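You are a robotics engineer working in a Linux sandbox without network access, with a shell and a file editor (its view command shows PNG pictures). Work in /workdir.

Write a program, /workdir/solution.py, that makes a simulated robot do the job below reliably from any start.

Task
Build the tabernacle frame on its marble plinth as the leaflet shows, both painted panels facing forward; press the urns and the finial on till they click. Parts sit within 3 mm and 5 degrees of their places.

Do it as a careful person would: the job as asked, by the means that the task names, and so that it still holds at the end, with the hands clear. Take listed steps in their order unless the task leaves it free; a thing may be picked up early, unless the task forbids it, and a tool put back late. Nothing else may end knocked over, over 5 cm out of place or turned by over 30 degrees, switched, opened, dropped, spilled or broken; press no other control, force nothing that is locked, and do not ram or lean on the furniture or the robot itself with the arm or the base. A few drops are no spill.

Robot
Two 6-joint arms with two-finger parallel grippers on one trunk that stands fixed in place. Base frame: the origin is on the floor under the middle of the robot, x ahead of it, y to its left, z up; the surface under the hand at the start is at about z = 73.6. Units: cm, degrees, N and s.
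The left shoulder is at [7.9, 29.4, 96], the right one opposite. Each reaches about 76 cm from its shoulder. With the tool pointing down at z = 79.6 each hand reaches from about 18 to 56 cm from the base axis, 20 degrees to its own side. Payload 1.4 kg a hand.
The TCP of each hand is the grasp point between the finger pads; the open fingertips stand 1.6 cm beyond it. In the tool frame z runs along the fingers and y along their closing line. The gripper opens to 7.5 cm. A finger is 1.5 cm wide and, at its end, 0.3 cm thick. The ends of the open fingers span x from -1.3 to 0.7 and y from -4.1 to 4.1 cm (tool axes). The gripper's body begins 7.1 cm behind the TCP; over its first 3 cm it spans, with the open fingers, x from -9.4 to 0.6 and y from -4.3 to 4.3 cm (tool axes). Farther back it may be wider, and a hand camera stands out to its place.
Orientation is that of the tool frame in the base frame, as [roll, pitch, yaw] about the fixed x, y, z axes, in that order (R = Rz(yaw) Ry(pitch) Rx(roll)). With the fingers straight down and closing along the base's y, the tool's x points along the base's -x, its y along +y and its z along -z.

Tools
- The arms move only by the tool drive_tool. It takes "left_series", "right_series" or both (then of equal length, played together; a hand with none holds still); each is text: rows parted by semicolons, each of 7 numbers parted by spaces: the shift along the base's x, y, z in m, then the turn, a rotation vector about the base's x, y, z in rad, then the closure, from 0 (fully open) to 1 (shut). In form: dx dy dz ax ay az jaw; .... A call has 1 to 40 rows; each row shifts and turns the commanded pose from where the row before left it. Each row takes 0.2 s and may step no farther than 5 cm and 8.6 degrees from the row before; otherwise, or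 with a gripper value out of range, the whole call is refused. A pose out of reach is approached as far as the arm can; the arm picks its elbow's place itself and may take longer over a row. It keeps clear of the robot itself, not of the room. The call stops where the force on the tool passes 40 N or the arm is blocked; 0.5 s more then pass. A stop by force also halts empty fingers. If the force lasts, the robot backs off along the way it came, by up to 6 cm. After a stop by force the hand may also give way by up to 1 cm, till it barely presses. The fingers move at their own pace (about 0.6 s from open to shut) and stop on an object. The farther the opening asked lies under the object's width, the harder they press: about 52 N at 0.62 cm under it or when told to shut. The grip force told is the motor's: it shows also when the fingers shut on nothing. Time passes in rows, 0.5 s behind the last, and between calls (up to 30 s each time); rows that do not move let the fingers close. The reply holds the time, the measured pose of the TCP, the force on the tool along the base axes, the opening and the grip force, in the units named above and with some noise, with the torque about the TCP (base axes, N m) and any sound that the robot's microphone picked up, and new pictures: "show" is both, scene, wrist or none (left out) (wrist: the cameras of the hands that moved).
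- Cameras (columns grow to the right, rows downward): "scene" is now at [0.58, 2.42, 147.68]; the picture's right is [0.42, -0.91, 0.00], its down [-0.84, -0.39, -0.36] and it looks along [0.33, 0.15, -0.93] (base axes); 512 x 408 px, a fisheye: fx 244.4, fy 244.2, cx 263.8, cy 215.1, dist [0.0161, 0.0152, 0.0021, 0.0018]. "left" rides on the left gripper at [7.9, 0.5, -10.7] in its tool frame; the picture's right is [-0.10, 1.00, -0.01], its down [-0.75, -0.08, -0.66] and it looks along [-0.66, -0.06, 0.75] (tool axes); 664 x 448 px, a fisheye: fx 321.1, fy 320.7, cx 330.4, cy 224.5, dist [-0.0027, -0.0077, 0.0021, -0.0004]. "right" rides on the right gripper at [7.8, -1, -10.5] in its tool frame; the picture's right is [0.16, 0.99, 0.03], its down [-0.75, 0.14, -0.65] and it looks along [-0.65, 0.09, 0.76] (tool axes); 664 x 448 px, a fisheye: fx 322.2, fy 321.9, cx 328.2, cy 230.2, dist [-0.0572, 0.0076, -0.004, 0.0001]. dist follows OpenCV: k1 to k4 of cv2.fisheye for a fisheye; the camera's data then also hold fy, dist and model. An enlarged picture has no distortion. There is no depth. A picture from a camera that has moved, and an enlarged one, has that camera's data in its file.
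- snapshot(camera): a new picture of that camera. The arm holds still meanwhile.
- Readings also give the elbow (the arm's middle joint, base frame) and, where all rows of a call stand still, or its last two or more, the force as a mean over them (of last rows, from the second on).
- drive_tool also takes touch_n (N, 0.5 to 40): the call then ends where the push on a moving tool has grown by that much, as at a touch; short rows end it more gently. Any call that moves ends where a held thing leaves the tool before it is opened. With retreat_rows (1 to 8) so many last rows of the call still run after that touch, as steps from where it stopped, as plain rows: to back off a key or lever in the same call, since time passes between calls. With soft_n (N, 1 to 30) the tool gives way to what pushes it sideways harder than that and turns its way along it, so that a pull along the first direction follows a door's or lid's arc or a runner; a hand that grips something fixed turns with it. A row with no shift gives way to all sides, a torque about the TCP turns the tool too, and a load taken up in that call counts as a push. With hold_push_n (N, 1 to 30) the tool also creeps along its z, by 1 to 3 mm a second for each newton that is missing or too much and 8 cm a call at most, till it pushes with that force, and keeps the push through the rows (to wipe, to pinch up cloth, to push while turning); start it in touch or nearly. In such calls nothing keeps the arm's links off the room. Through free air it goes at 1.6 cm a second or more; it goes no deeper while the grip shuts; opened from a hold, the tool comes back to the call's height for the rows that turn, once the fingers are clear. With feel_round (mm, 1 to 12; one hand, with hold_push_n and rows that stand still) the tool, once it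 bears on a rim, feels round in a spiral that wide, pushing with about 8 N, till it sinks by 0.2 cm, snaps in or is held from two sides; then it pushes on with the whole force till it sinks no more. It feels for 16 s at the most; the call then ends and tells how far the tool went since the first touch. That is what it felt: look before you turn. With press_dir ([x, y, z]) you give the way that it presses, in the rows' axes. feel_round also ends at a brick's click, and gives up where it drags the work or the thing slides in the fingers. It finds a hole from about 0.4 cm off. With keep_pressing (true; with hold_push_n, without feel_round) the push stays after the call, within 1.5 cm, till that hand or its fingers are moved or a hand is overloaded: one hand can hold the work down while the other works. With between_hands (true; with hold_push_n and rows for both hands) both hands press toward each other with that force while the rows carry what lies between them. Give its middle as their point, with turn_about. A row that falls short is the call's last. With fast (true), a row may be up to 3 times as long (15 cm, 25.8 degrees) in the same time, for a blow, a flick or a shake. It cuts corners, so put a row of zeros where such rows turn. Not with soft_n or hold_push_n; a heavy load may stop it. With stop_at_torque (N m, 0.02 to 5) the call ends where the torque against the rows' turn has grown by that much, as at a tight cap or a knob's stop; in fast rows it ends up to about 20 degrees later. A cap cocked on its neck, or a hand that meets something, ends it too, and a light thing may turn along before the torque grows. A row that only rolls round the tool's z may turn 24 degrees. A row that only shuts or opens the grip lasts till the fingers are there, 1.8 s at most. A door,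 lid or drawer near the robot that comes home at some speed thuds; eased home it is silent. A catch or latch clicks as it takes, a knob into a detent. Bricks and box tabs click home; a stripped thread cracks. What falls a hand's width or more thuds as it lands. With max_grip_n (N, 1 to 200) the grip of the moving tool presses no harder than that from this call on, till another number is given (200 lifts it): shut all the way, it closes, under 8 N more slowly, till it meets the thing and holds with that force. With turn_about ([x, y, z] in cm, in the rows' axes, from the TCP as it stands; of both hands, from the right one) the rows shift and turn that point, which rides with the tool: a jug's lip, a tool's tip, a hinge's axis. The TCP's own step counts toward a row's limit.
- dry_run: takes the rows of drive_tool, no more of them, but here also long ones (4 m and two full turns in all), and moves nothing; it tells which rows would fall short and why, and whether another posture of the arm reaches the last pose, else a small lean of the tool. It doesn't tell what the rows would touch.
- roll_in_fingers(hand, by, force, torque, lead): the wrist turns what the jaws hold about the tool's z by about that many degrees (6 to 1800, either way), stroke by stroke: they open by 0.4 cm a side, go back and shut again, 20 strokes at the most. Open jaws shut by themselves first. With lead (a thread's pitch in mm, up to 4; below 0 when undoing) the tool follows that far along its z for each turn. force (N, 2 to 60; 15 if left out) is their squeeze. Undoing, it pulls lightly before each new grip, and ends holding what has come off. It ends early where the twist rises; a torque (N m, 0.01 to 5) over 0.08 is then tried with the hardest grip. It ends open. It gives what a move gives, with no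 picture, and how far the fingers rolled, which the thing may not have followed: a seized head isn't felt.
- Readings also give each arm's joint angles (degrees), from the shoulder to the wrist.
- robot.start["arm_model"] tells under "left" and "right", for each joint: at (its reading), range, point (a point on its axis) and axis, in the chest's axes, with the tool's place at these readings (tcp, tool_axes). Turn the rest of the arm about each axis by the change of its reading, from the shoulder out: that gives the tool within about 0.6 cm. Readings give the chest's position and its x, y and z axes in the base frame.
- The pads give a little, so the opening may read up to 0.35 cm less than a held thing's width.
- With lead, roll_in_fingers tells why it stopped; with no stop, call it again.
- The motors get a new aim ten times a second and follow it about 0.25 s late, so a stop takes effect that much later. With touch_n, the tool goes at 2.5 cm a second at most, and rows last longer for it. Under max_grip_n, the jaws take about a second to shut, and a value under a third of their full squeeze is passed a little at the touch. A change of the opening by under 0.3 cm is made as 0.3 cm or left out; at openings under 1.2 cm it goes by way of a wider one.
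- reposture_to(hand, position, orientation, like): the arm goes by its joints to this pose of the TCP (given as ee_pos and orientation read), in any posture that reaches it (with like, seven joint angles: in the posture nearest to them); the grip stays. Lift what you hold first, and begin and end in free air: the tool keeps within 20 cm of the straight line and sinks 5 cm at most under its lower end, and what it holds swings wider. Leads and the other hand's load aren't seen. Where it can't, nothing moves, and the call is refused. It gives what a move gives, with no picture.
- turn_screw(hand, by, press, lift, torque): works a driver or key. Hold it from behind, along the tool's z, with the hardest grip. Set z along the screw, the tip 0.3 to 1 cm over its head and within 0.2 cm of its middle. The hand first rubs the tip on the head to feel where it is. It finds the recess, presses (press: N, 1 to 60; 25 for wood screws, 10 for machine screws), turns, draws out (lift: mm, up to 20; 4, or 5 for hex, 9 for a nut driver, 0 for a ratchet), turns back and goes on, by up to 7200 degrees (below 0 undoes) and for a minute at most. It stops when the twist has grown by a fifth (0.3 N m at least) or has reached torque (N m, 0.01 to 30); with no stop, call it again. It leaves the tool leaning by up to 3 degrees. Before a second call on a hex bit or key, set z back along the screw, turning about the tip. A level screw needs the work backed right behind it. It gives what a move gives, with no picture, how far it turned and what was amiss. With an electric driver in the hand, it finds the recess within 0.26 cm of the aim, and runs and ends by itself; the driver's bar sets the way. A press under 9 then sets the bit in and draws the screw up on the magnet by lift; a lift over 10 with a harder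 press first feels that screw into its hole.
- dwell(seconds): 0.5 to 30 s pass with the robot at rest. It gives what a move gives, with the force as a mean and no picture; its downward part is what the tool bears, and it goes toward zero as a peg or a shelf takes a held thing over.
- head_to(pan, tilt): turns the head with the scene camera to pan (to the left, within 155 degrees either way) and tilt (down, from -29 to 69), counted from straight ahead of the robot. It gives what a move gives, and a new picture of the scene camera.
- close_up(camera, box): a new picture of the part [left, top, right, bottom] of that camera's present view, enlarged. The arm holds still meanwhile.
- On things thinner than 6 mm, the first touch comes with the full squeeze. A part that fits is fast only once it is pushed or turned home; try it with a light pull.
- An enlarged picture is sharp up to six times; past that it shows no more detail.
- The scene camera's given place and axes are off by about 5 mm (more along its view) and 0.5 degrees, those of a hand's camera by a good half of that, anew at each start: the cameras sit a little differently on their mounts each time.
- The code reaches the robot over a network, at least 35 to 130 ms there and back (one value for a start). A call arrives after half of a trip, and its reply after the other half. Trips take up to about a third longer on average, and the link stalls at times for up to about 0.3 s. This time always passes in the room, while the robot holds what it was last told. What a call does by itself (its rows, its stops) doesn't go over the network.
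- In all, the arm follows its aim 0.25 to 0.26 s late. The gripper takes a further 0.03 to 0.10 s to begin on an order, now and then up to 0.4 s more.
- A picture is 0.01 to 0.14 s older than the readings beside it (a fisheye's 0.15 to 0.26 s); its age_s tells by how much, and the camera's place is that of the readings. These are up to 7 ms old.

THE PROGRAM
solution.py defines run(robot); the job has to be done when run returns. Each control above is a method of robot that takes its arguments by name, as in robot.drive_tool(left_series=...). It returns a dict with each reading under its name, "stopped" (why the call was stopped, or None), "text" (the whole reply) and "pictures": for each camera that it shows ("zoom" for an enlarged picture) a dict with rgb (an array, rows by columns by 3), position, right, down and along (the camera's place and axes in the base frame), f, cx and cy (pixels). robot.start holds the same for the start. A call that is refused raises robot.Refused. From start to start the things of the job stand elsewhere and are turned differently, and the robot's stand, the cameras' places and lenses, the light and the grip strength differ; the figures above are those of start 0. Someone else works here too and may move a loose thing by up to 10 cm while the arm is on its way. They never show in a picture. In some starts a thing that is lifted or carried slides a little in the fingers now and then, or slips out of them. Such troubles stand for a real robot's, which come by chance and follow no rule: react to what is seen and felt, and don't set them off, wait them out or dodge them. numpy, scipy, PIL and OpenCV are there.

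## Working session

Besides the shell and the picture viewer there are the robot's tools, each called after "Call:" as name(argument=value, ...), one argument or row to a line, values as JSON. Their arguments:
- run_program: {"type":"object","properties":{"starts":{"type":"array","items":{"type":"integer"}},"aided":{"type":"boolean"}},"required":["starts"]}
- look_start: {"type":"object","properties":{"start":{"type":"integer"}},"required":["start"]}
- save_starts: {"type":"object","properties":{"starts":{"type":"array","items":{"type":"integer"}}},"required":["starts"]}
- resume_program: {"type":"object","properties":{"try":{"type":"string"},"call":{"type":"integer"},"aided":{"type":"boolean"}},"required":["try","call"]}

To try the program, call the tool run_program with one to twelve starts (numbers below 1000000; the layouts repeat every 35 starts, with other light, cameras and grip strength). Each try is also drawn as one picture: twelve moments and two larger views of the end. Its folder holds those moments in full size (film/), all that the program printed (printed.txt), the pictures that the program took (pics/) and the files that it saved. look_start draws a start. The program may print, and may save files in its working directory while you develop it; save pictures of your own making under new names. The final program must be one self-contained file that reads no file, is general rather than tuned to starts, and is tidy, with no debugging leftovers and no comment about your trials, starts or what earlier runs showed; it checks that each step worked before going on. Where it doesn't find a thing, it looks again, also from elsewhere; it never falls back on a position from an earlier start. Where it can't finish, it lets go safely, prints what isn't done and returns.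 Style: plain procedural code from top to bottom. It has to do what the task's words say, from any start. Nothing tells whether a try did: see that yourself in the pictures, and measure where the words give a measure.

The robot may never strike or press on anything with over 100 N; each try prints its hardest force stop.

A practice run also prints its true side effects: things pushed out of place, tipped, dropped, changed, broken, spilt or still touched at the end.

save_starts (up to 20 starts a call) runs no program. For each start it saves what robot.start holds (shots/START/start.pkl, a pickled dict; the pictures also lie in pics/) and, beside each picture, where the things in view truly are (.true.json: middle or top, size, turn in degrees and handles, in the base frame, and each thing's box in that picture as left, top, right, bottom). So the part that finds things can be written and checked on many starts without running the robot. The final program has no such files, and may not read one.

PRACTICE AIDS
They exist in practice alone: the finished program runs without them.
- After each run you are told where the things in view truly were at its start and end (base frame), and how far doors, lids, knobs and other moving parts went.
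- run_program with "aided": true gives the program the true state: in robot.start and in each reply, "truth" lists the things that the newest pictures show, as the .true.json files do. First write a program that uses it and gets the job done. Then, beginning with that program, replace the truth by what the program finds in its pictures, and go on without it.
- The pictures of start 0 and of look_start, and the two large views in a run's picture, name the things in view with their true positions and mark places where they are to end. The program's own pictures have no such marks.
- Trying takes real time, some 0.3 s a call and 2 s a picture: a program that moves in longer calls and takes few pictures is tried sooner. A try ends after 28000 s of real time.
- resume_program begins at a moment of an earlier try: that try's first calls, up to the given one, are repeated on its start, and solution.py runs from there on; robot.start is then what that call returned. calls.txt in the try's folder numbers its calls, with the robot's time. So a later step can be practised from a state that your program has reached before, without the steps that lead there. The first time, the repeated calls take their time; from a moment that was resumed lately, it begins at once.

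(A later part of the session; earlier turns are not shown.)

```bash
cd /workdir && cat src/85_skill.py src/90_run.py exp/dbg.py tools/sum.py
```

```text
# ---------------------------------------------------------------- picking and placing

SHUT = 0.3
LIGHT_GRIP, FULL_GRIP = 5, 200


def see_held(world, arm, view, gain=0.04):
    """Find how the part sits in the fingers, and how well that fits; a new pose must fit better by the gain."""
    part, tool = arm['held'], tool_pose(arm)
    things = blockers(world) + [{'shape': FINGER_SHAPES[side], 'pose': tool @ shift(side * (arm['width'] / 2 + 0.12) * Y)}
                                for side in ENDS]
    views = [dict(view, balls=without_fingers(view['balls']))] + glance(world, part, things)

    def refit(in_hand, handicap):
        part['pose'] = tool @ in_hand
        fit(views, [part], things, [freedom([part], tool[:3, 3], [0.2, 0.1, 0.2], [1, 3, 1], tool[:3, :3])], CLOSE_FIT)
        return agreement(views, [part], things)[0] - handicap, inverse(tool) @ part['pose']

    tried = [(agreement(views, [part], things)[0], part['in_hand']), refit(part['in_hand'], gain)]
    if best(tried)[0] < 0.75:
        slides = itertools.product((-0.7, 0, 0.7), (-0.6, 0, 0.6, 1.2), (-12, 0, 12))
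        tried += [refit(shift([x, 0, z]) @ turn(tilt * Y) @ part['in_hand'], gain + 0.08) for x, z, tilt in slides]
    matched, part['in_hand'] = best(tried)
    carry_along(arm)
    log('  views', [np.array(agreement([v], [part], things)) for v in views], np.array([t[0] for t in tried[:2]]), len(tried))
    shot(views, world['parts'], part['kind'])
    if arm['width'] < SHUT:
        raise Setback('the %s has slipped out' % part['kind'])
    return matched


def close_on(world, arm, part, grip, width):
    """Shut the fingers; the part centres and squares itself between the pads.

    A part that is taken askew gets a light grip at first, as a hard one would wedge it in its rack.
    """
    in_hand = max(inverse(tool_pose(arm)) @ part['pose'] @ symmetries(part['kind']), key=lambda at: np.trace(at @ grip))
    askew = in_hand @ grip
    slant = angle(askew[:3, 1], Y)
    set_opening(world, arm, 0, max_grip_n=LIGHT_GRIP if slant > 5 and part['kind'] in PANELS else FULL_GRIP)
    if not -0.45 < arm['width'] + 0.15 - width < 0.45 + slant / 15:
        raise Setback('the fingers missed the %s' % part['kind'])
    part['in_hand'] = shift(-askew[1, 3] * Y) @ turn(np.degrees(np.cross(askew[:3, 1], Y))) @ in_hand
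    arm['held'] = part


def pick_up(world, move):
    """Take a part and lift it; tells whether things still lay as the move was planned for."""
    part, arm, count = move['part'], move['arm'], len(world['parts'])
    approach = inverse(part['pose']) @ move['tool']
    arm['opening'] = opening_for(move['width'])
    travel_to(world, arm, move['tool'] @ shift(-BACK_OFF * Z))
    view = look(world, arm)
    if not still_there(world, view, part):
        forget(world, part)
    forget_gone(world, view, [other for other in without(loose_parts(world), part)
                              if length(middle_of(other) - eye_of(view)) < 30])
    if world['ghosts']:
        find_parts(world, view)
        if len(world['parts']) < count:
            raise Setback('a part is not where it was')
        world['ghosts'] = []
        return False
    home_in(world, arm, part['pose'] @ approach @ shift(-BACK_OFF * Z), 0.5)
    home_in(world, arm, part['pose'] @ approach @ shift(-0.4 * Z), 0.4)
    still_there(world, look(world, arm), part)
    home_in(world, arm, part['pose'] @ approach, 0.15)
    close_on(world, arm, part, move['grip'], move['width'])
    lift(world, arm, LIFT)
    set_opening(world, arm, 0, max_grip_n=FULL_GRIP)
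    see_held(world, arm, look(world, arm), -0.05)
    return True


def lift(world, arm, height):
    """Raise the held part; where it does not come along, leave it."""
    start = tool_pose(arm)
    targets = np.array([shift(height * Z + back * unit(arm['foot'] - start[:3, 3])) @ start for back in (0, 0.5, 1, 2, 3)])
    try:
        home_in(world, arm, targets[np.minimum(joints_for(arm, targets)[1], 0).argmax()], 0.8)
    except Setback:
        if arm['width'] > SHUT and (tool_pose(arm) - start)[2, 3] < 1:
            let_go(world, arm)
        raise


def lower(world, arm, goal, depth):
    """Let the held part straight down, shaking it where it catches; gives the height at which it stays."""
    part = arm['held']
    height = (part['pose'] - goal)[2, 3]
    tool, lowest = shift(-height * Z) @ tool_pose(arm), 0 if part['kind'] in SLIDE else -0.4
    for _ in range(8):
        aim, before = max(min(height, depth) - 0.8, lowest), min(height, depth - 0.2)
        glide(world, arm, shift(aim * Z) @ tool, 0.4, touching=True)
        log('    low %.2f'%aim, (part['pose'] - goal)[:3, 3], turn_between(goal, part['pose']).round(1), arm['force'].round())
        if max(aim + 0.35, 0.2) < (part['pose'] - goal)[2, 3] < depth - 0.15:
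            swirl(world, arm, shift(aim * Z) @ tool, 0, touching=True)
            log('    wig     ', (part['pose'] - goal)[:3, 3], turn_between(goal, part['pose']).round(1), arm['force'].round())
        height = (part['pose'] - goal)[2, 3]
        if aim == lowest or height > before - 0.15:
            break
    return height


def let_go(world, arm):
    glide(world, arm, tool_pose(arm))
    arm['held'] = None
    set_opening(world, arm, opening_for(arm['width']), max_grip_n=FULL_GRIP)
    retreats = np.array([tool_pose(arm) @ shift(-back * Z) for back in np.linspace(BACK_OFF, 0, 10)])
    glide(world, arm, retreats[np.minimum(joints_for(arm, retreats)[1], -1).argmax()])


def touch_down(world, arm, most):
    """Go on downward till the held part is borne, and let go."""
    tool = tool_pose(arm)
    for depth in np.arange(0.9, most, 0.4):
        glide(world, arm, shift(-depth * Z) @ tool, 0.4, touching=True)
        if (tool - tool_pose(arm))[2, 3] < 0.95 * depth - 0.2:
            break
    let_go(world, arm)


def set_down(world, arm, place):
    """Put the held part on the mat."""
    part = arm['held']
    travel_to(world, arm, shift(LIFT * Z) @ place @ inverse(part['in_hand']))
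    doubt = 0.6 if see_held(world, arm, look(world, arm)) > 0.55 else 3
    home_in(world, arm, shift(doubt * Z) @ place @ inverse(part['in_hand']), 0.3)
    touch_down(world, arm, doubt + 2)
    part['pose'] = settled(world, part['shape'], place[:3, :3], middle_of(part))
    if not still_there(world, look(world, arm, [part]), part):
        raise Setback('the %s did not stay where it was put' % part['kind'])


def insert(world, arm, on_plinth, depth, lead_in):
    """Line the held part up over its seat and let it down; where it meets the rim, try a little aside."""
    part, plinth = arm['held'], the_plinth(world)

    def tool_for(offset):
        return shift(offset) @ plinth['pose'] @ on_plinth @ inverse(part['in_hand'])

    def check_grip():
        joints, room = joints_for(arm, approaches(tool_for(0 * Z))[:4])
        apart = arm_gaps(arm, arm_balls(arm, joints, arm['width']), obstacles(world, part), 1)
        if room.min() < -1 or apart.min() < -0.1:
            raise Setback('the grip on the %s no longer suits its seat' % part['kind'])

    def see_both():
        view = look(world, arm)
        if see_held(world, arm, view) < 0.5:
            raise Setback('the %s has turned in the fingers' % part['kind'])
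        if not see_frame(world, view):
            raise Setback('the frame is not where it was')
        check_grip()

    check_grip()
    travel_to(world, arm, tool_for(LIFT * Z + lead_in))
    see_both()
    glide(world, arm, tool_for((depth + 1.2) * Z + lead_in))
    sight = heading((part['pose'] - tool_pose(arm) @ arm['mount'])[:3, 3])
    for aside in [0 * X] + [0.22 * turn((sight + yaw) * Z)[:3, 0] for yaw in (180, 0, 120, 300, 240, 60)]:
        hover = aside + (depth + 0.45) * Z
        for _ in range(4):
            swirl(world, arm, tool_for(hover), 0.8)
            see_both()
            goal = plinth['pose'] @ on_plinth
            miss = (part['pose'] - goal)[:3, 3] - hover
            log('    hov', aside, miss, turn_between(goal, part['pose']).round(1), 'sight %.0f' % sight)
            if length(miss[:2]) + abs(turn_between(goal, part['pose'])[2]) * part['shape']['size'][0] / 200 < 0.1:
                break
        if lower(world, arm, goal, depth) < (0.4 if part['kind'] in PRESSED else 0.25) or part.get('clicked'):
            return
        glide(world, arm, tool_for(hover), 0.5, touching=True)
    raise Setback('the %s does not go onto its seat' % part['kind'])


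def check_seat(world, view, part, home, seat):
    """See whether a part that was let go sits on its seat, is perched on it, or is gone."""
    others, tried = without(blockers(world), part), []
    rise, lean = seat[3] * world['scale'], np.degrees(min(seat[3] / part['shape']['size'][0], 0.25))
    for height, tilt in ((0, 0), (rise, 0), (rise / 2, lean), (rise / 2, -lean)):
        part['pose'] = shift(height * Z) @ home @ turn(tilt * Y)
        free = freedom([part], part['pose'][:3, 3], *((0.3, 6) if height else (0.1, 1)))
        fit([view], [part], blockers(world), [free], CLOSE_FIT[0 if height else 2:])
        tried.append((likeness(world, [view], part, others) - 0.15 * (height > 0), part['pose']))
    score, part['pose'] = best(tried)
    log('   seen', np.array([t[0] for t in tried]), middle_of(part) - middle_of(dict(part, pose=home)), turn_between(home, part['pose']))
    shot(view, world['parts'], 'after')
    if score < 0.35:
        world['parts'] = without(world['parts'], part)
        raise Setback('the %s has fallen off' % part['kind'])
    if length(middle_of(part) - moved(home, part['shape']['middle'])) > 0.35 or angle(part['pose'][:3, 2], Z) > 5:
        raise Setback('the %s does not sit right' % part['kind'])
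    part['pose'], part['seat'] = home, seat


def seat_part(world, arm, place, seat):
    part, plinth = arm['held'], the_plinth(world)
    on_plinth, slide = inverse(plinth['pose']) @ place, SLIDE.get(part['kind'], 0)
    clear_of_apron = 0.7 * np.sign(seat[1]) * plinth['pose'][:3, 0] * (part['kind'] == 'pedestal')
    try:
        insert(world, arm, on_plinth, seat[3] * world['scale'] - slide, clear_of_apron)
    except Setback as why:
        if arm['width'] > SHUT or length((part['pose'] - place)[:3, 3]) > LIFT + 1:
            raise
        print('Over its seat:', why)
    let_go(world, arm)
    check_seat(world, look(world, arm, [part]), part, shift(-slide * Z) @ plinth['pose'] @ on_plinth, seat)


def press_home(world, part):
    """Grip a seated part and push it straight down, harder and harder till it clicks."""
    arm, tool, width = plan_press(world, part)
    grip, arm['opening'] = inverse(part['pose']) @ tool, opening_for(width)
    park(world, other_arm(world, arm))
    world['failures'].append(tool)
    travel_to(world, arm, tool @ shift(-BACK_OFF * Z))
    if not see_frame(world, look(world, arm)):
        raise Setback('the frame is not where it was')
    home = part['pose']
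    home_in(world, arm, home @ grip, 0.1)
    close_on(world, arm, part, grip, width)
    tool = tool_pose(arm)

    def push(newtons):
        joints = solve_joints(arm, readings_for(arm, [shift((tool_pose(arm) - tool)[2, 3] * Z) @ tool])[0])[0]
        lead = np.outer(newtons, overdrive(arm, joints, home[:3, 3]))
        drive(world, arm, link_poses(arm, joints + lead)[-1], touching=True)

    try:
        for force in range(6, HARDEST_PUSH + 1, 3):
            push([force - 2, force - 1, force, force, force])
            log('    press', force, (part['pose'] - home)[:3, 3], turn_between(tool, tool_pose(arm)).round(1), arm['force'].round(1))
            if part.get('clicked'):
                break
        push(np.linspace(force, 1, 8))
    finally:
        arm['held'], part['pose'] = None, home
    let_go(world, arm)
    if not part.get('clicked'):
        raise Setback('the %s did not click' % part['kind'])
    world['failures'].pop()


def put_away(world, arm):
    """Put the held part down wherever its present grip allows."""
    part, side = arm['held'], int(arm is world['arms'][1])
    grip = [inverse(part['in_hand'])[None], np.array([arm['width']]), None]
    hanging = turn_between(np.eye(4), DOWN @ part['in_hand'])
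    for rest in RESTS[part['kind']] + [hanging]:
        tables = [grip_table(world, part, shift(0.5 * Z) @ at, grip) for at in free_places(world, part, 5, [rest])]
        worth, tool = best([(-np.inf, None)] + [(-costs[side, 0] - grudges(world, tools[side, 0]), tools[side, 0])
                                                for costs, tools in tables])
        if np.isfinite(worth):
            world['failures'].append(tool)
            set_down(world, arm, shift(-0.5 * Z) @ tool @ part['in_hand'])
            world['failures'].pop()
            return
    raise Setback('there is no room to put the %s down' % part['kind'])

# ---------------------------------------------------------------- the job

def open_seats(world):
    taken = [part['seat'] for part in frame_parts(world)]
    return [seat for step in STEPS for seat in step if seat not in taken]


def unpressed(world):
    return [part for part in frame_parts(world) if part['kind'] in PRESSED and not part.get('clicked')]


def advance(world, seat):
    """Make one carry toward filling a seat. A tool pose counts among the failures till its step has worked."""
    kind = seat[0]
    parts = loose_parts(world, kind)
    if not parts or 'plinth' in missing_kinds(world):
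        raise Setback('the %s is not in sight' % ('plinth' if parts else kind))
    if kind in PANELS and not parts[0].get('faced'):
        check_face(world, parts[0])
    move = plan_rescue(world) or plan_step(world, seat)
    park(world, other_arm(world, move['arm']))
    world['failures'].append(move['tool'])
    if pick_up(world, move):
        world['failures'][-1] = move['place'] @ move['grip']
        if move['final']:
            seat_part(world, move['arm'], move['place'], seat)
        else:
            set_down(world, move['arm'], move['place'])
    world['failures'].pop()


def free_hands(world):
    """Put down what a hand still holds, and open and raise a hand that has shut on something else or on nothing."""
    for arm in world['arms']:
        if arm['opening'] == 0:
            glide(world, arm, tool_pose(arm))
            if arm['held'] and arm['width'] > SHUT:
                lift(world, arm, 2.5)
                see_held(world, arm, look(world, arm))
                put_away(world, arm)
            else:
                world['parts'] = without(world['parts'], arm['held'])
                let_go(world, arm)


def build(world):
    """Fill the seats in the leaflet's order; after a setback, see how things stand and go on from there."""
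    least_left, fruitless, unsure = np.inf, 0, False
    while fruitless < 14:
        try:
            if unsure:
                free_hands(world)
                take_stock(world)
            if unpressed(world):
                press_home(world, unpressed(world)[0])
            elif open_seats(world):
                advance(world, open_seats(world)[0])
            else:
                return
            unsure = not open_seats(world) and not unpressed(world)
        except Setback as why:
            print('Setback:', why)
            fruitless, unsure = fruitless + 1, True
        left = 2 * len(open_seats(world)) + len(unpressed(world))
        least_left, fruitless = min(left, least_left), 0 if left < least_left else fruitless + 1
# ---- development hooks (not part of the final program)
import pickle,time,traceback
np.set_printoptions(precision=2,suppress=True,linewidth=200)
LOG=open('log.txt','w');T0=time.time();DBG={'calls':0,'truth':None,'t':0,'world':None}
def log(*a): print('%4d %4.0fs'%(DBG['calls'],time.time()-T0),*a,file=LOG,flush=True)
class Spy:
    def __init__(s,r): s.r=r;s.start=r.start;s.Refused=r.Refused
    def __getattr__(s,n):
        f=getattr(s.r,n)
        def g(**k):
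            o=f(**k);DBG['calls']+=1
            if o.get('truth'): DBG['truth']=o['truth']
            if n=='head_to': DBG['truth0']=o.get('truth');DBG['head']=o
            if n=='drive_tool':
                ex=[l for l in o['text'].split('\n') if l and not l.startswith(('t:','left_','right_','chest','head','left joints allow','right joints allow','truth','stops so far'))]
                DBG['text']=[l[:150] for l in o['text'].split('\n') if 'joints allow' in l] if DBG.get('verbose') else ''
                if ex or o['stopped']: log('   !',o['stopped'],[e[:200] for e in ex])
            return o
        return g
def dump(world,name):
    w={k:v for k,v in world.items() if k not in('robot','grips','shapes','fixtures','racks','easel','room','table')};w['overview']={k:v for k,v in w['overview'].items() if k not in('rgb','tones')}
    ps=w['parts']+[w['mat']];sh=[p.pop('shape') for p in ps]
    pickle.dump((w,DBG.get('truth0') if name[0]=='w' else DBG['truth'],DBG['calls']),open(name+'.pkl','wb'))
    for p,s in zip(ps,sh): p['shape']=s
_locate_hand=locate_hand
def locate_hand(world,arm,picture,ignored=()):
    DBG['world']=world
    if 'grips' in world: dump(world,'k%04d'%DBG['calls'])
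    arm['trim']=np.eye(4);q=solve_joints(arm,camera_pose(picture)@inverse(arm['mount']))[0];E=true_links(arm,q)[-1]@true_mount(arm)
    v=_locate_hand(world,arm,picture,ignored)
    log('  look',arm['name'],q.round(),'m%.2f'%v['matched'],'d%.2f a%.2f'%(length(eye_of(v)-E[:3,3]),length(turn_between(E,v['camera']['pose']))))
    return v
_mosaic=mosaic
def mosaic(tiles,**k):
    if 'tiles' not in DBG: DBG['tiles']=1;pickle.dump((DBG['head'],tiles),open('survey.pkl','wb'))
    return _mosaic(tiles,**k)
def restore(robot,path):
    w,DBG['truth0'],DBG['calls']=pickle.load(open('/workdir/runs/'+path+'.pkl','rb'))
    w['robot']=Spy(robot);w.setdefault('ghosts',[]);w.setdefault('failures',[]);furnish(w);w['grips']={k:grips(k,w['shapes'][k],w['scale']) for k in PINCHES};DBG['world']=w;DBG['tiles']=1
    for a in w['arms']: read_arm(a,robot.start);a['aim']=a['read']
    return w
def shot(view,things,name):
    if isinstance(view,list): return [shot(v,things,name+'_s'*k) for k,v in enumerate(view)]
    im=np.ascontiguousarray(np.clip(view['rgb']-30,0,255).astype(np.uint8)[...,::-1])
    for t in things:
        p,_,w,_=seen_contour(view,t,blockers(DBG['world']))
        for u,k in zip(project(view,p),w): cv2.circle(im,tuple(np.round(u*8).astype(int)),4,(0,255,0) if k>.5 else (255,0,255),-1,cv2.LINE_AA,3)
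    cv2.imwrite('o%04d_%s.jpg'%(DBG['calls'],name),im[::-1,::-1] if view['dist'] is not None else im)
_see_held=see_held
def see_held(world,arm,view,*a):
    p=arm['held'];h=p['in_hand'];m=-1
    try: m=_see_held(world,arm,view,*a)
    finally: d=p['in_hand']@inverse(h);log('  held',p['kind'],'m%.2f'%m,d[:3,3],turn_between(np.eye(4),d),'w',arm['width'])
    return m
def truth_of(kind):
    return [(t['centre'],t['yaw'],t['tilt'],t['foot_top_z']) for t in DBG['truth'] or [] if kind in t['name']]
_pick_up=pick_up
def pick_up(w,mv):
    log('==',mv['part']['kind'],'%.0f'%mv['cost'],mv['arm']['name'],mv['final'],'w%.1f tilt %.0f %.0f'%(mv['width'],angle(mv['tool'][:3,2],-Z),angle((mv['place']@mv['grip'])[:3,2],-Z)));return _pick_up(w,mv)
_advance=advance
def advance(w,seat):
    dump(w,'w%04d'%DBG['calls']);log('dump',seat[0]);return _advance(w,seat)
import builtins
def print(*a,**k):
    if 'file' not in k: log('>>',*a)
    else: builtins.print(*a,**k)
_find_parts=find_parts
def find_parts(w,view):
    n=len(w['parts']);m=missing_kinds(w);_find_parts(w,view)
    log('  find',m if len(m)<6 else len(m),[(p['kind'],round(float(p['score']),2),round(angle(p['pose'][:3,2],Z))) for p in w['parts'][n:]][-6:],'missing',missing_kinds(w));shot(view,w['parts'],'find')
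_press_home=press_home
def press_home(w,p):
    dump(w,'w%04d'%DBG['calls']);log('dump press',p['kind']);return _press_home(w,p)
_drive=drive
def drive(w,arm,readings,touching=False,**o):
    a0=arm['aim']
    try: return _drive(w,arm,readings,touching,**o)
    finally: log('      d',arm['name'][0],'T' if touching else 'F',len(readings),(readings[-1]-a0)[:3,3],'miss',(arm['read']-readings[-1])[:3,3],'%.1f'%length(turn_between(readings[-1],arm['read'])),arm['force'].round(),arm['joints'].round(),DBG.get('text',''))
import sys,re,glob
for d in sorted(sum([glob.glob('/workdir/runs/'+a+'*') for a in sys.argv[1:]],[])):
    out=d.split('/')[-1]+':';asides=[];last=''
    for l in open(d+'/log.txt'):
        last=l;t=l[11:].strip();n=l[:4].strip()
        if t.startswith('=='):
            f=t.split();out+=' %s%s/%s%s'%('' if f[4]=='True' else '+',f[1][:5],f[3][0],'p' if float(f[5][1:])<.81 and f[1]!='apron' else '');asides=[]
        elif t.startswith('hov'):
            a=t.split(']')[0]
            if a not in asides:
                if asides: out+='*'
                asides.append(a)
        elif t.startswith('wig'): out+='~'
        elif t.startswith('>>'): out+='\n   [%s %s]'%(n,t[3:110])
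        elif t.startswith('!'):
            m=re.search(r'heard: ([^\']*)',t);out+=' <%s %s>'%(n,m.group(1) if m else t[2:60]) if not t.startswith('! stopped') else ''
        elif t.startswith('press'): out=re.sub(r' P\d+( <[^>]*>)?$',r'\1',out)+' P'+t.split()[1]
        elif t.startswith('find'): out+=' {%s miss %s}'%(n,t.split('missing')[1].strip(" []").replace("'",''))
        elif t.startswith('held'):
            v=[float(x) for x in re.findall(r'-?\d+\.\d*',t)]
            if max(map(abs,v[1:4]))>.25 or v[0]<.7: out+='(%s m%.2f s%.1f)'%(n,v[0],max(map(abs,v[1:4])))
    print(out,'\n  END',last[:100].strip())
```

Call:
run_program(
  starts=[2,4,6,7],
  aided=true,
)

```text
start 2: the program crashed; ended at 206 s after 70 calls; force stops 0; side effects: tb apron is still touched; picture: runs/028_start2/film.png
truly, at the start (base frame, cm): marble plinth middle [36.8, 7.8, 75.9], turned -148.0 degrees; blue pedestal middle [41.1, -9.1, 76.8], turned 152.0 degrees; column base middle [38.2, 18.2, 75.6], turned 45.0 degrees; red column middle [45.0, -16.3, 79.9], turned -58.0 degrees; blue pedestal middle [54.4, -13.4, 76.8], turned -171.0 degrees; column base middle [42.9, -29.2, 75.6], turned 173.0 degrees; red column middle [45.1, -24.5, 79.9], turned -114.0 degrees; column capital middle [22.2, -8.6, 74.4], turned 77.0 degrees; blue apron panel middle [54.0, 6.0, 76.1], turned 91.0 degrees; gilt sill middle [29.7, 30.7, 75.0], turned 93.0 degrees; landscape panel middle [55.9, -21.5, 80.6], turned -135.0 degrees; blue frieze middle [40.6, 40.0, 76.4], turned -51.0 degrees; gilt cornice middle [51.5, 31.4, 75.3], turned -90.0 degrees; gilt pediment middle [60.1, 41.7, 76.5], turned -61.0 degrees; gilt urn middle [35.5, -17.0, 75.6], turned -149.0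 degrees; gilt urn middle [38.0, -37.6, 75.6], turned -73.0 degrees
truly, at the end (base frame, cm): marble plinth middle [36.8, 7.8, 75.9], turned -148.0 degrees; blue pedestal middle [41.1, -9.1, 76.8], turned 152.0 degrees; column base middle [38.2, 18.2, 75.6], turned 45.0 degrees; red column middle [45.0, -16.3, 79.9], turned -58.0 degrees; blue pedestal middle [54.4, -13.4, 76.8], turned -171.0 degrees; column base middle [42.9, -29.2, 75.6], turned 173.0 degrees; red column middle [45.1, -24.5, 79.9], turned -114.0 degrees; column capital middle [22.2, -8.6, 74.4], turned 77.0 degrees; blue apron panel middle [54.1, 5.9, 79.9], turned 91.0 degrees; gilt sill middle [29.7, 30.7, 75.0], turned 93.0 degrees; landscape panel middle [55.9, -21.5, 80.6], turned -135.0 degrees; blue frieze middle [40.6, 40.0, 76.4], turned -51.0 degrees; gilt cornice middle [51.5, 31.4, 75.3], turned -90.0 degrees; gilt urn middle [35.5, -17.0, 75.6], turned -149.0 degrees; gilt urn middle [38.0, -37.6, 75.6], turned -73.0 degrees; gilding work board middle [53.2, 8.2, 74.8], turned -93.0 degrees
Traceback (most recent call last):
  File "solution.py", line 2215, in run
    build(w);log('open',open_seats(w))
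    ~~~~~^^^
  File "solution.py", line 2118, in build
    advance(world, open_seats(world)[0])
    ~~~~~~~^^^^^^^^^^^^^^^^^^^^^^^^^^^^^
  File "solution.py", line 2190, in advance
    dump(w,'w%04d'%DBG['calls']);log('dump',seat[0]);return _advance(w,seat)
                                                            ~~~~~~~~^^^^^^^^
  File "solution.py", line 2084, in advance
    if pick_up(world, move):
       ~~~~~~~^^^^^^^^^^^^^
  File "solution.py", line 2187, in pick_up
    log('==',mv['part']['kind'],'%.0f'%mv['cost'],mv['arm']['name'],mv['final'],'w%.1f tilt %.0f %.0f'%(mv['width'],angle(mv['tool'][:3,2],-Z),angle((mv['place']@mv['grip'])[:3,2],-Z)));return _pick_up(w,mv)
                                                                                                                                                                                                 ~~~~~~~~^^^^^^
  File "solution.py", line 1871, in pick_up
    see_held(world, arm, look(world, arm), -0.05)
    ~~~~~~~~^^^^^^^^^^^^^^^^^^^^^^^^^^^^^^^^^^^^^
  File "solution.py", line 2180, in see_held
    try: m=_see_held(world,arm,view,*a)
           ~~~~~~~~~^^^^^^^^^^^^^^^^^^^
  File "solution.py", line 1812, in see_held
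    views = [dict(view, balls=without_fingers(view['balls']))] + glance(world, part, things)
                                                                 ~~~~~~^^^^^^^^^^^^^^^^^^^^^
  File "solution.py", line 1283, in glance
    view = make_view(mosaic([enlarged(world, 'scene', world['overview'], around, 35)], 1200), camera, balls)
                     ~~~~~~^^^^^^^^^^^^^^^^^^^^^^^^^^^^^^^^^^^^^^^^^^^^^^^^^^^^^^^^^^^^^^^^^
TypeError: mosaic() takes 1 positional argument but 2 were given

start 4: the program crashed; ended at 248 s after 71 calls; force stops 0; side effects: tb apron is still touched; picture: runs/028_start4/film.png
truly, at the start (base frame, cm): marble plinth middle [40.2, 11.0, 77.2], turned 76.0 degrees; blue pedestal middle [25.0, 6.6, 78.1], turned 84.0 degrees; column base middle [29.5, 2.4, 76.9], turned 97.0 degrees; red column middle [42.6, -14.7, 81.2], turned 21.0 degrees; column capital middle [24.5, -2.8, 76.4], turned -154.0 degrees; blue pedestal middle [35.9, -30.4, 78.1], turned -110.0 degrees; column base middle [32.2, 14.9, 76.9], turned -23.0 degrees; red column middle [45.9, -20.0, 81.2], turned 58.0 degrees; column capital middle [50.6, -5.9, 76.4], turned -144.0 degrees; blue apron panel middle [51.7, 11.3, 77.4], turned 90.0 degrees; gilt sill middle [28.6, 44.1, 76.2], turned -101.0 degrees; landscape panel middle [52.5, -20.9, 81.9], turned 135.0 degrees; blue frieze middle [35.1, 37.6, 77.6], turned -102.0 degrees; gilt cornice middle [44.1, 37.0, 76.5], turned 85.0 degrees; gilt pediment middle [60.5, 43.3, 77.8], turned -62.0 degrees; gilt urn middle [56.9, -15.9, 76.8], turned 123.0 degrees
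truly, at the end (base frame, cm): marble plinth middle [40.2, 11.0, 77.2], turned 76.0 degrees; blue pedestal middle [25.0, 6.6, 78.1], turned 84.0 degrees; column base middle [29.5, 2.4, 76.9], turned 97.0 degrees; red column middle [42.6, -14.7, 81.2], turned 21.0 degrees; column capital middle [24.5, -2.8, 76.4], turned -154.0 degrees; blue pedestal middle [35.9, -30.4, 78.1], turned -110.0 degrees; column base middle [32.2, 14.9, 76.9], turned -23.0 degrees; red column middle [45.9, -20.0, 81.2], turned 58.0 degrees; column capital middle [50.6, -5.9, 76.4], turned -144.0 degrees; blue apron panel middle [51.7, 11.2, 80.8], turned 91.0 degrees; gilt sill middle [28.6, 44.1, 76.2], turned -101.0 degrees; landscape panel middle [52.5, -20.9, 81.9], turned 135.0 degrees; blue frieze middle [35.1, 37.6, 77.6], turned -102.0 degrees; gilt cornice middle [44.1, 37.0, 76.5], turned 85.0 degrees; gilt urn middle [56.9, -15.9, 76.8], turned 123.0 degrees; gilt urn middle [30.1, -36.4, 76.8], turned 85.0 degrees
Traceback (most recent call last):
  File "solution.py", line 2215, in run
    build(w);log('open',open_seats(w))
    ~~~~~^^^
  File "solution.py", line 2118, in build
    advance(world, open_seats(world)[0])
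    ~~~~~~~^^^^^^^^^^^^^^^^^^^^^^^^^^^^^
  File "solution.py", line 2190, in advance
    dump(w,'w%04d'%DBG['calls']);log('dump',seat[0]);return _advance(w,seat)
                                                            ~~~~~~~~^^^^^^^^
  File "solution.py", line 2084, in advance
    if pick_up(world, move):
       ~~~~~~~^^^^^^^^^^^^^
  File "solution.py", line 2187, in pick_up
    log('==',mv['part']['kind'],'%.0f'%mv['cost'],mv['arm']['name'],mv['final'],'w%.1f tilt %.0f %.0f'%(mv['width'],angle(mv['tool'][:3,2],-Z),angle((mv['place']@mv['grip'])[:3,2],-Z)));return _pick_up(w,mv)
                                                                                                                                                                                                 ~~~~~~~~^^^^^^
  File "solution.py", line 1871, in pick_up
    see_held(world, arm, look(world, arm), -0.05)
    ~~~~~~~~^^^^^^^^^^^^^^^^^^^^^^^^^^^^^^^^^^^^^
  File "solution.py", line 2180, in see_held
    try: m=_see_held(world,arm,view,*a)
           ~~~~~~~~~^^^^^^^^^^^^^^^^^^^
  File "solution.py", line 1812, in see_held
    views = [dict(view, balls=without_fingers(view['balls']))] + glance(world, part, things)
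                                                                 ~~~~~~^^^^^^^^^^^^^^^^^^^^^
  File "solution.py", line 1283, in glance
    view = make_view(mosaic([enlarged(world, 'scene', world['overview'], around, 35)], 1200), camera, balls)
                     ~~~~~~^^^^^^^^^^^^^^^^^^^^^^^^^^^^^^^^^^^^^^^^^^^^^^^^^^^^^^^^^^^^^^^^^
TypeError: mosaic() takes 1 positional argument but 2 were given

start 6: the program crashed; ended at 188 s after 62 calls; force stops 0; side effects: tb apron is still touched; picture: runs/028_start6/film.png
truly, at the start (base frame, cm): marble plinth middle [44.6, 10.3, 76.7], turned 132.0 degrees; blue pedestal middle [57.0, 2.3, 77.5], turned -100.0 degrees; column base middle [44.4, -24.7, 76.3], turned 178.0 degrees; red column middle [53.5, -12.4, 80.7], turned 75.0 degrees; column capital middle [35.3, -6.1, 75.9], turned -16.0 degrees; blue pedestal middle [61.4, -6.8, 77.5], turned 21.0 degrees; column base middle [39.6, -34.6, 76.3], turned 3.0 degrees; red column middle [54.2, -21.7, 80.7], turned -101.0 degrees; column capital middle [37.6, -10.2, 75.9], turned -63.0 degrees; blue apron panel middle [61.8, 14.3, 76.8], turned 91.0 degrees; gilt sill middle [36.8, 40.9, 75.7], turned 95.0 degrees; landscape panel middle [65.0, -15.1, 81.4], turned 27.0 degrees; blue frieze middle [45.4, 40.8, 77.1], turned 90.0 degrees; gilt cornice middle [54.6, 42.0, 76.0], turned 89.0 degrees; gilt pediment middle [63.7, 52.7, 77.3], turned -93.0 degrees; gilt urn middle [34.2, -1.2, 76.3], turned -78.0 degrees
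truly, at the end (base frame, cm): marble plinth middle [44.6, 10.3, 76.7], turned 132.0 degrees; blue pedestal middle [57.0, 2.3, 77.5], turned -100.0 degrees; column base middle [44.4, -24.7, 76.3], turned 178.0 degrees; red column middle [53.5, -12.4, 80.7], turned 75.0 degrees; column capital middle [35.3, -6.1, 75.9], turned -16.0 degrees; blue pedestal middle [61.4, -6.8, 77.5], turned 21.0 degrees; column base middle [39.6, -34.6, 76.3], turned 3.0 degrees; red column middle [54.2, -21.7, 80.7], turned -101.0 degrees; column capital middle [37.6, -10.2, 75.9], turned -63.0 degrees; blue apron panel middle [62.4, 14.3, 85.2], turned 92.0 degrees; gilt sill middle [36.8, 40.9, 75.7], turned 95.0 degrees; landscape panel middle [65.0, -15.1, 81.4], turned 27.0 degrees; blue frieze middle [45.4, 40.8, 77.1], turned 90.0 degrees; gilt cornice middle [54.6, 42.0, 76.0], turned 89.0 degrees; gilt pediment middle [63.7, 52.7, 77.3], turned -93.0 degrees; gilt urn middle [34.5, -1.1, 76.2], turned -5.0 degrees
Traceback (most recent call last):
  File "solution.py", line 2215, in run
    build(w);log('open',open_seats(w))
    ~~~~~^^^
  File "solution.py", line 2113, in build
    free_hands(world)
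    ~~~~~~~~~~^^^^^^^
  File "solution.py", line 2100, in free_hands
    see_held(world, arm, look(world, arm))
    ~~~~~~~~^^^^^^^^^^^^^^^^^^^^^^^^^^^^^^
  File "solution.py", line 2180, in see_held
    try: m=_see_held(world,arm,view,*a)
           ~~~~~~~~~^^^^^^^^^^^^^^^^^^^
  File "solution.py", line 1812, in see_held
    views = [dict(view, balls=without_fingers(view['balls']))] + glance(world, part, things)
                                                                 ~~~~~~^^^^^^^^^^^^^^^^^^^^^
  File "solution.py", line 1283, in glance
    view = make_view(mosaic([enlarged(world, 'scene', world['overview'], around, 35)], 1200), camera, balls)
                     ~~~~~~^^^^^^^^^^^^^^^^^^^^^^^^^^^^^^^^^^^^^^^^^^^^^^^^^^^^^^^^^^^^^^^^^
TypeError: mosaic() takes 1 positional argument but 2 were given

start 7: the program crashed; ended at 247 s after 93 calls; force stops 0; side effects: tb apron is still touched; picture: runs/028_start7/film.png
truly, at the start (base frame, cm): marble plinth middle [49.5, -0.4, 75.5], turned -106.0 degrees; blue pedestal middle [35.1, 6.0, 76.3], turned -18.0 degrees; column base middle [39.6, -22.6, 75.1], turned -11.0 degrees; red column middle [50.0, -27.9, 79.5], turned 120.0 degrees; column capital middle [31.3, -28.8, 74.7], turned 164.0 degrees; blue pedestal middle [51.7, -44.8, 76.3], turned -89.0 degrees; column base middle [48.2, -39.8, 75.1], turned -113.0 degrees; red column middle [48.9, -32.2, 79.5], turned 73.0 degrees; blue apron panel middle [57.2, -1.7, 75.6], turned 88.0 degrees; gilt sill middle [32.0, 18.3, 74.5], turned 80.0 degrees; landscape panel middle [57.8, -31.5, 80.2], turned -138.0 degrees; blue frieze middle [41.3, 25.9, 75.9], turned 72.0 degrees; gilt cornice middle [52.3, 24.3, 74.8],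 turned -77.0 degrees; gilt pediment middle [66.3, 25.8, 76.1], turned 167.0 degrees; gilt urn middle [32.7, -10.6, 75.1], turned -51.0 degrees; gilt urn middle [36.9, -34.6, 75.1], turned 141.0 degrees
truly, at the end (base frame, cm): marble plinth middle [49.5, -0.4, 75.5], turned -106.0 degrees; blue pedestal middle [35.1, 6.0, 76.3], turned -18.0 degrees; column base middle [39.6, -22.6, 75.1], turned -11.0 degrees; red column middle [50.0, -27.9, 79.5], turned 120.0 degrees; column capital middle [31.3, -28.8, 74.7], turned 164.0 degrees; red column middle [48.9, -32.2, 79.5], turned 73.0 degrees; blue apron panel middle [57.4, -1.7, 79.1], turned 87.0 degrees; gilt sill middle [32.0, 18.3, 74.5], turned 80.0 degrees; landscape panel middle [57.8, -31.5, 80.2], turned -138.0 degrees; blue frieze middle [41.3, 25.9, 75.9], turned 72.0 degrees; gilt cornice middle [52.3, 24.3, 74.8], turned -77.0 degrees; gilt pediment middle [66.3, 25.8, 76.1], turned 167.0 degrees; gilt urn middle [32.7, -10.6, 75.1], turned -51.0 degrees; gilt urn middle [36.9, -34.6, 75.1], turned 141.0 degrees; red finial middle [37.1, -42.6, 74.9], turned -130.0 degrees; gilding work board middle [54.4, -1.6, 74.3], turned -92.0 degrees
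Traceback (most recent call last):
  File "solution.py", line 2215, in run
    build(w);log('open',open_seats(w))
    ~~~~~^^^
  File "solution.py", line 2118, in build
    advance(world, open_seats(world)[0])
    ~~~~~~~^^^^^^^^^^^^^^^^^^^^^^^^^^^^^
  File "solution.py", line 2190, in advance
    dump(w,'w%04d'%DBG['calls']);log('dump',seat[0]);return _advance(w,seat)
                                                            ~~~~~~~~^^^^^^^^
  File "solution.py", line 2084, in advance
    if pick_up(world, move):
       ~~~~~~~^^^^^^^^^^^^^
  File "solution.py", line 2187, in pick_up
    log('==',mv['part']['kind'],'%.0f'%mv['cost'],mv['arm']['name'],mv['final'],'w%.1f tilt %.0f %.0f'%(mv['width'],angle(mv['tool'][:3,2],-Z),angle((mv['place']@mv['grip'])[:3,2],-Z)));return _pick_up(w,mv)
                                                                                                                                                                                                 ~~~~~~~~^^^^^^
  File "solution.py", line 1871, in pick_up
    see_held(world, arm, look(world, arm), -0.05)
    ~~~~~~~~^^^^^^^^^^^^^^^^^^^^^^^^^^^^^^^^^^^^^
  File "solution.py", line 2180, in see_held
    try: m=_see_held(world,arm,view,*a)
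           ~~~~~~~~~^^^^^^^^^^^^^^^^^^^
  File "solution.py", line 1812, in see_held
    views = [dict(view, balls=without_fingers(view['balls']))] + glance(world, part, things)
                                                                 ~~~~~~^^^^^^^^^^^^^^^^^^^^^
  File "solution.py", line 1283, in glance
    view = make_view(mosaic([enlarged(world, 'scene', world['overview'], around, 35)], 1200), camera, balls)
                     ~~~~~~^^^^^^^^^^^^^^^^^^^^^^^^^^^^^^^^^^^^^^^^^^^^^^^^^^^^^^^^^^^^^^^^^
TypeError: mosaic() takes 1 positional argument but 2 were given
```

```bash
cd /workdir && sed -i 's/def mosaic(tiles,\*\*k):/def mosaic(tiles,*k):/; s/return _mosaic(tiles,\*\*k)/return _mosaic(tiles,*k)/' exp/dbg.py && cut -c1-220 runs/028_start6/log.txt | tail -32; echo; cut -c1-220 runs/028_start7/log.txt | grep -v '  d [lr]' | tail -32
```

```text
  35  106s       d r F 17 [-8.15 11.79 -2.63] miss [ 0.19 -0.13 -0.32] 0.8 [ 2.  1. -1.] [ 40.  10. 163. -55.  92. -45.] 
  36  107s   look right [ 40.  10. 163. -55.  91. -45.] m0.82 d0.18 a0.10
  37  110s       d r F 22 [16.13 34.01  2.16] miss [ 0.04 -0.15  0.5 ] 0.6 [-4. -4.  0.] [  44.   66.   58.   -3.   52. -107.] 
  38  112s   look right [  44.   66.   58.   -3.   52. -107.] m0.93 d0.26 a0.48
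  39  114s       d r F 17 [-19.16   2.21   8.44] miss [-0.03  0.19 -0.45] 0.5 [-1. -4. -1.] [ 77.  62.  36.  41. 125. -58.] 
  40  115s   look right [ 77.  62.  35.  41. 125. -58.] m0.89 d0.16 a0.14
  41  118s       d r F 32 [ -5.17 -50.37  40.37] miss [-0.02  0.03  0.22] 0.1 [-1.  1.  2.] [ 16. -35.  74.  50.  90.  -0.] 
  42  122s       d r F 33 [ 37.02   1.33 -41.95] miss [-0.16  0.02  0.46] 0.6 [ 1. -0.  2.] [-5. 56. 44. 54. 59. 86.] 
  43  123s   look right [-5. 56. 44. 54. 59. 86.] m0.86 d0.22 a0.30
  43  123s   find ['finial'] [] missing ['finial']
  45  128s       d r F 47 [-2.3  -1.64 -1.8 ] miss [-0.02 -0.24 -0.89] 1.1 [3. 0. 1.] [ 10.  36.  81.  30.  90. -97.] 
  46  129s   look right [ 10.  36.  80.  30.  90. -97.] m0.87 d0.23 a0.29
  46  129s   find ['finial'] [('finial', 0.91, 86)] missing []
  46  129s dump apron
  47  131s       d r F 27 [-34.52   0.5   43.96] miss [0.12 0.22 0.26] 0.9 [ 1. -1.  0.] [ 19. -34.  74.  51.  94.  -1.] 
  48  134s       d l F 26 [ 17.57 -13.01 -51.12] miss [-0.02  0.09  0.36] 0.3 [-0.  0.  1.] [ 41.  24. 130. -26. 136.  17.] 
  49  135s   look left [ 41.  24. 130. -26. 136.  17.] m0.88 d0.10 a0.08
  49  136s == apron 14 left True w0.8 tilt 12 0
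  50  138s       d l F 28 [15.95  3.13 -2.04] miss [-0.12 -0.07 -0.08] 0.2 [-5.  2. -0.] [13. 62. 46. 58. 92. 99.] 
  51  139s   look left [13. 62. 47. 58. 92. 98.] m0.83 d0.19 a0.39
  52  140s       d l F 8 [ 1.09  0.16 -3.89] miss [-0.06 -0.15  0.17] 0.6 [-7.  1.  1.] [ 13.  67.  46.  54.  93. 102.] 
  53  141s   look left [ 12.  67.  46.  54.  93. 102.] m0.94 d0.22 a0.35
  54  142s       d l F 4 [ 0.2   0.15 -0.6 ] miss [ 0.03  0.05 -0.12] 0.4 [-5.  1. -0.] [ 12.  68.  45.  54.  93. 103.] 
  55  145s       d l F 3 [0. 0. 0.] miss [-0.33  0.08 -0.3 ] 1.2 [-4.  1.  0.] [ 12.  69.  43.  56.  93. 103.] 
  56  153s       d l F 7 [0.01 0.01 3.5 ] miss [-0.07  0.08 -3.18] 1.2 [-3.  0. -9.] [ 13.  70.  39.  59.  94. 103.] 
  57  157s       d l F 7 [ 0.07 -0.08  3.18] miss [ 0.34 -0.02  2.71] 1.6 [11. -3. -0.] [ 12.  66.  36.  65.  93. 103.] 
  58  158s       d l F 4 [ 0.26  0.07 -0.48] miss [0.19 0.01 0.2 ] 0.5 [-4.  0. -0.] [ 12.  66.  36.  64.  93. 103.] 
  58  158s >> Setback: the left hand is held up
  59  159s       d l F 4 [-0.  0. -0.] miss [0. 0. 0.] 0.0 [-5.  1. -0.] [ 12.  66.  36.  64.  93. 103.] 
  60  160s       d l F 6 [0.01 0.   2.5 ] miss [ 0.19  0.04 -0.08] 0.3 [-8.  2. -1.] [ 12.  68.  26.  72.  93. 103.] 
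  61  161s   look left [ 12.  68.  26.  72.  93. 103.] m0.90 d0.25 a0.25
  62  162s   held apron m-1.00 [0. 0. 0.] [0. 0. 0.] w 0.76

  26   89s   look right [11.  7. 89. 85. 90. 11.] m0.85 d1.43 a3.43
  28   96s   look right [23. 22. 83. 59. 56. 75.] m0.86 d0.19 a0.77
  30  101s   look right [  2. -25. 143.  35.  90. -26.] m0.87 d0.48 a0.10
  32  106s   look right [-35.  -8. 118.  64.  53.  58.] m0.87 d0.22 a0.42
  35  111s   look right [ 61.  41.  83.  38. 121. -33.] m0.94 d0.11 a0.30
  37  116s   look right [  41.   15.  157.  -49.   86. -103.] m0.91 d0.22 a0.10
  39  121s   look right [ 19.  68.  44.  74.  33. -94.] m0.78 d0.43 a0.50
  40  124s dump apron
  42  128s   look right [ 51.  34. 126. -28. 133.  64.] m0.86 d0.38 a0.16
  43  132s == apron 22 left False w0.8 tilt 40 40
  45  136s   look left [ 19.  63.  51.  48.  55. -62.] m0.80 d0.28 a0.40
  45  136s   find ['apron'] [] missing ['apron']
  45  136s >> Setback: a part is not where it was
  55  146s   find ['apron'] [('apron', 0.9, 0)] missing []
  55  146s dump apron
  57  150s   look left [ 55.  32. 126. -31. 135.  18.] m0.84 d0.16 a0.22
  58  153s == apron 23 right False w0.8 tilt 16 10
  60  157s   look right [ 23.  63.  51.  54.  84. 108.] m0.84 d0.26 a0.43
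  60  157s   find ['apron'] [('apron', 0.94, 0)] missing []
  60  157s dump apron
  63  164s   look left [ 55.  32. 128. -33. 134.  67.] m0.83 d0.10 a0.05
  64  167s == apron 19 right False w0.8 tilt 50 50
  66  171s   look right [ 16.  64.  55.  40.  44. -62.] m0.86 d0.34 a0.35
  69  174s   look right [ 18.  75.  41.  44.  43. -61.] m0.87 d0.64 a0.72
  72  176s >> Setback: the right hand is held up
  82  186s   find [] [] missing []
  82  186s dump apron
  82  187s == apron 21 right False w0.8 tilt 30 30
  84  191s   look right [ 11.  69.  45.  61.  60. 103.] m0.90 d0.13 a0.13
  86  195s   look right [ 12.  74.  44.  56.  60. 106.] m0.90 d0.38 a0.43
  92  201s   look right [ 13.  72.  40.  62.  60. 106.] m0.91 d0.61 a0.60
  93  202s   held apron m-1.00 [ 0. -0.  0.] [-0.  0.  0.] w 0.65
```

```bash
cd /workdir && cut -c1-220 runs/028_start7/log.txt | sed -n '/^  64 /,$p'; ls runs/028_start7; cat runs/028_start7/calls.txt | sed -n 64,92p | cut -c1-150
```

```text
  64  167s       d l F 28 [-13.05  26.95  52.99] miss [ 0.03  0.02 -0.35] 0.8 [-0. -1. -1.] [ 17. -36.  76.  49.  91.   1.] 
  64  167s == apron 19 right False w0.8 tilt 50 50
  65  169s       d r F 28 [ 30.14  17.84 -56.11] miss [-0.02  0.08  0.47] 1.1 [-2.  0.  1.] [ 16.  64.  54.  41.  44. -62.] 
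  66  171s   look right [ 16.  64.  55.  40.  44. -62.] m0.86 d0.34 a0.35
  67  172s       d r F 4 [ 0.38 -0.14 -0.5 ] miss [-0.23 -0.05 -0.29] 0.3 [-9. -1.  1.] [ 15.  68.  48.  47.  42. -65.] 
  68  173s       d r F 7 [ 0.37  3.17 -2.35] miss [ 0.07 -0.22  0.09] 0.5 [-7. -2.  1.] [ 18.  75.  41.  44.  43. -61.] 
  69  174s   look right [ 18.  75.  41.  44.  43. -61.] m0.87 d0.64 a0.72
  70  175s       d r F 5 [-0.56  1.15  0.  ] miss [ 0.17  0.06 -0.08] 0.4 [ 5.  1. -0.] [ 19.  75.  40.  44.  43. -60.] 
  71  175s       d r F 4 [-0.17 -0.06  0.08] miss [-0.3  -0.19 -0.81] 0.8 [ 6.  1. -1.] [ 19.  74.  43.  42.  44. -60.] 
  72  176s       d r F 4 [-0.13 -0.14 -0.91] miss [ 0.06 -0.09 -0.56] 0.6 [ 6.  1. -0.] [ 19.  74.  45.  40.  44. -60.] 
  72  176s >> Setback: the right hand is held up
  73  178s       d r F 31 [-29.78 -21.79  60.27] miss [0.1  0.22 0.32] 0.6 [ 0. -2.  4.] [ 18. -34.  74.  50.  92.  -1.] 
  82  186s   find [] [] missing []
  82  186s dump apron
  82  187s == apron 21 right False w0.8 tilt 30 30
  83  190s       d r F 39 [ 29.81  15.52 -54.91] miss [-0.08  0.02  0.32] 0.5 [-3. -0.  1.] [ 11.  69.  45.  61.  60. 103.] 
  84  191s   look right [ 11.  69.  45.  61.  60. 103.] m0.90 d0.13 a0.13
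  85  192s       d r F 8 [ 0.11  2.   -3.78] miss [ 0.06 -0.32 -0.08] 0.4 [-2. -1.  1.] [ 12.  74.  44.  56.  60. 106.] 
  86  195s   look right [ 12.  74.  44.  56.  60. 106.] m0.90 d0.38 a0.43
  87  195s       d r F 4 [-0.17  0.81 -0.23] miss [0.01 0.05 0.  ] 0.4 [-5. -1.  1.] [ 13.  75.  42.  57.  60. 106.] 
  88  196s       d r F 3 [0. 0. 0.] miss [-0.01  0.    0.  ] 0.1 [-0. -0.  1.] [ 13.  75.  42.  57.  60. 106.] 
  89  198s       d r F 7 [ 0.   -0.01  3.5 ] miss [-0.13 -0.01 -0.88] 0.5 [ 5.  1. -1.] [ 13.  73.  41.  61.  60. 106.] 
  90  199s       d r F 4 [0.13 0.01 0.88] miss [0.02 0.06 0.11] 0.1 [ 4.  0. -1.] [ 13.  72.  40.  62.  60. 106.] 
  91  200s       d r F 3 [0. 0. 0.] miss [0. 0. 0.] 0.0 [ 5.  0. -1.] [ 13.  72.  40.  62.  60. 106.] 
  92  201s   look right [ 13.  72.  40.  62.  60. 106.] m0.91 d0.61 a0.60
  93  202s   held apron m-1.00 [ 0. -0.  0.] [-0.  0.  0.] w 0.65
calls.txt
film
film.png
k0042.pkl
k0045.pkl
k0057.pkl
k0060.pkl
k0063.pkl
k0066.pkl
k0069.pkl
k0084.pkl
k0086.pkl
k0092.pkl
log.txt
o0012_find.jpg
o0045_find.jpg
o0055_find.jpg
o0060_find.jpg
o0082_find.jpg
pics
printed.txt
solution.py
survey.pkl
w0040.pkl
w0055.pkl
w0060.pkl
w0082.pkl
64 203.8 s drive_tool
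65 210.0 s drive_tool
66 210.1 s snapshot
67 211.8 s drive_tool
68 213.9 s drive_tool
69 214.0 s snapshot
70 215.8 s drive_tool
71 217.2 s drive_tool
72 218.7 s drive_tool
73 225.6 s drive_tool
74 225.7 s close_up
75 225.8 s close_up
76 226.0 s close_up
77 226.1 s close_up
78 226.2 s close_up
79 226.4 s close_up
80 226.5 s close_up
81 226.6 s close_up
82 226.7 s close_up
83 236.0 s drive_tool
84 236.1 s snapshot
85 238.7 s drive_tool
86 238.8 s snapshot
87 240.5 s drive_tool
88 241.9 s drive_tool
89 243.9 s drive_tool
90 245.5 s drive_tool
91 246.7 s drive_tool
92 246.8 s snapshot
```

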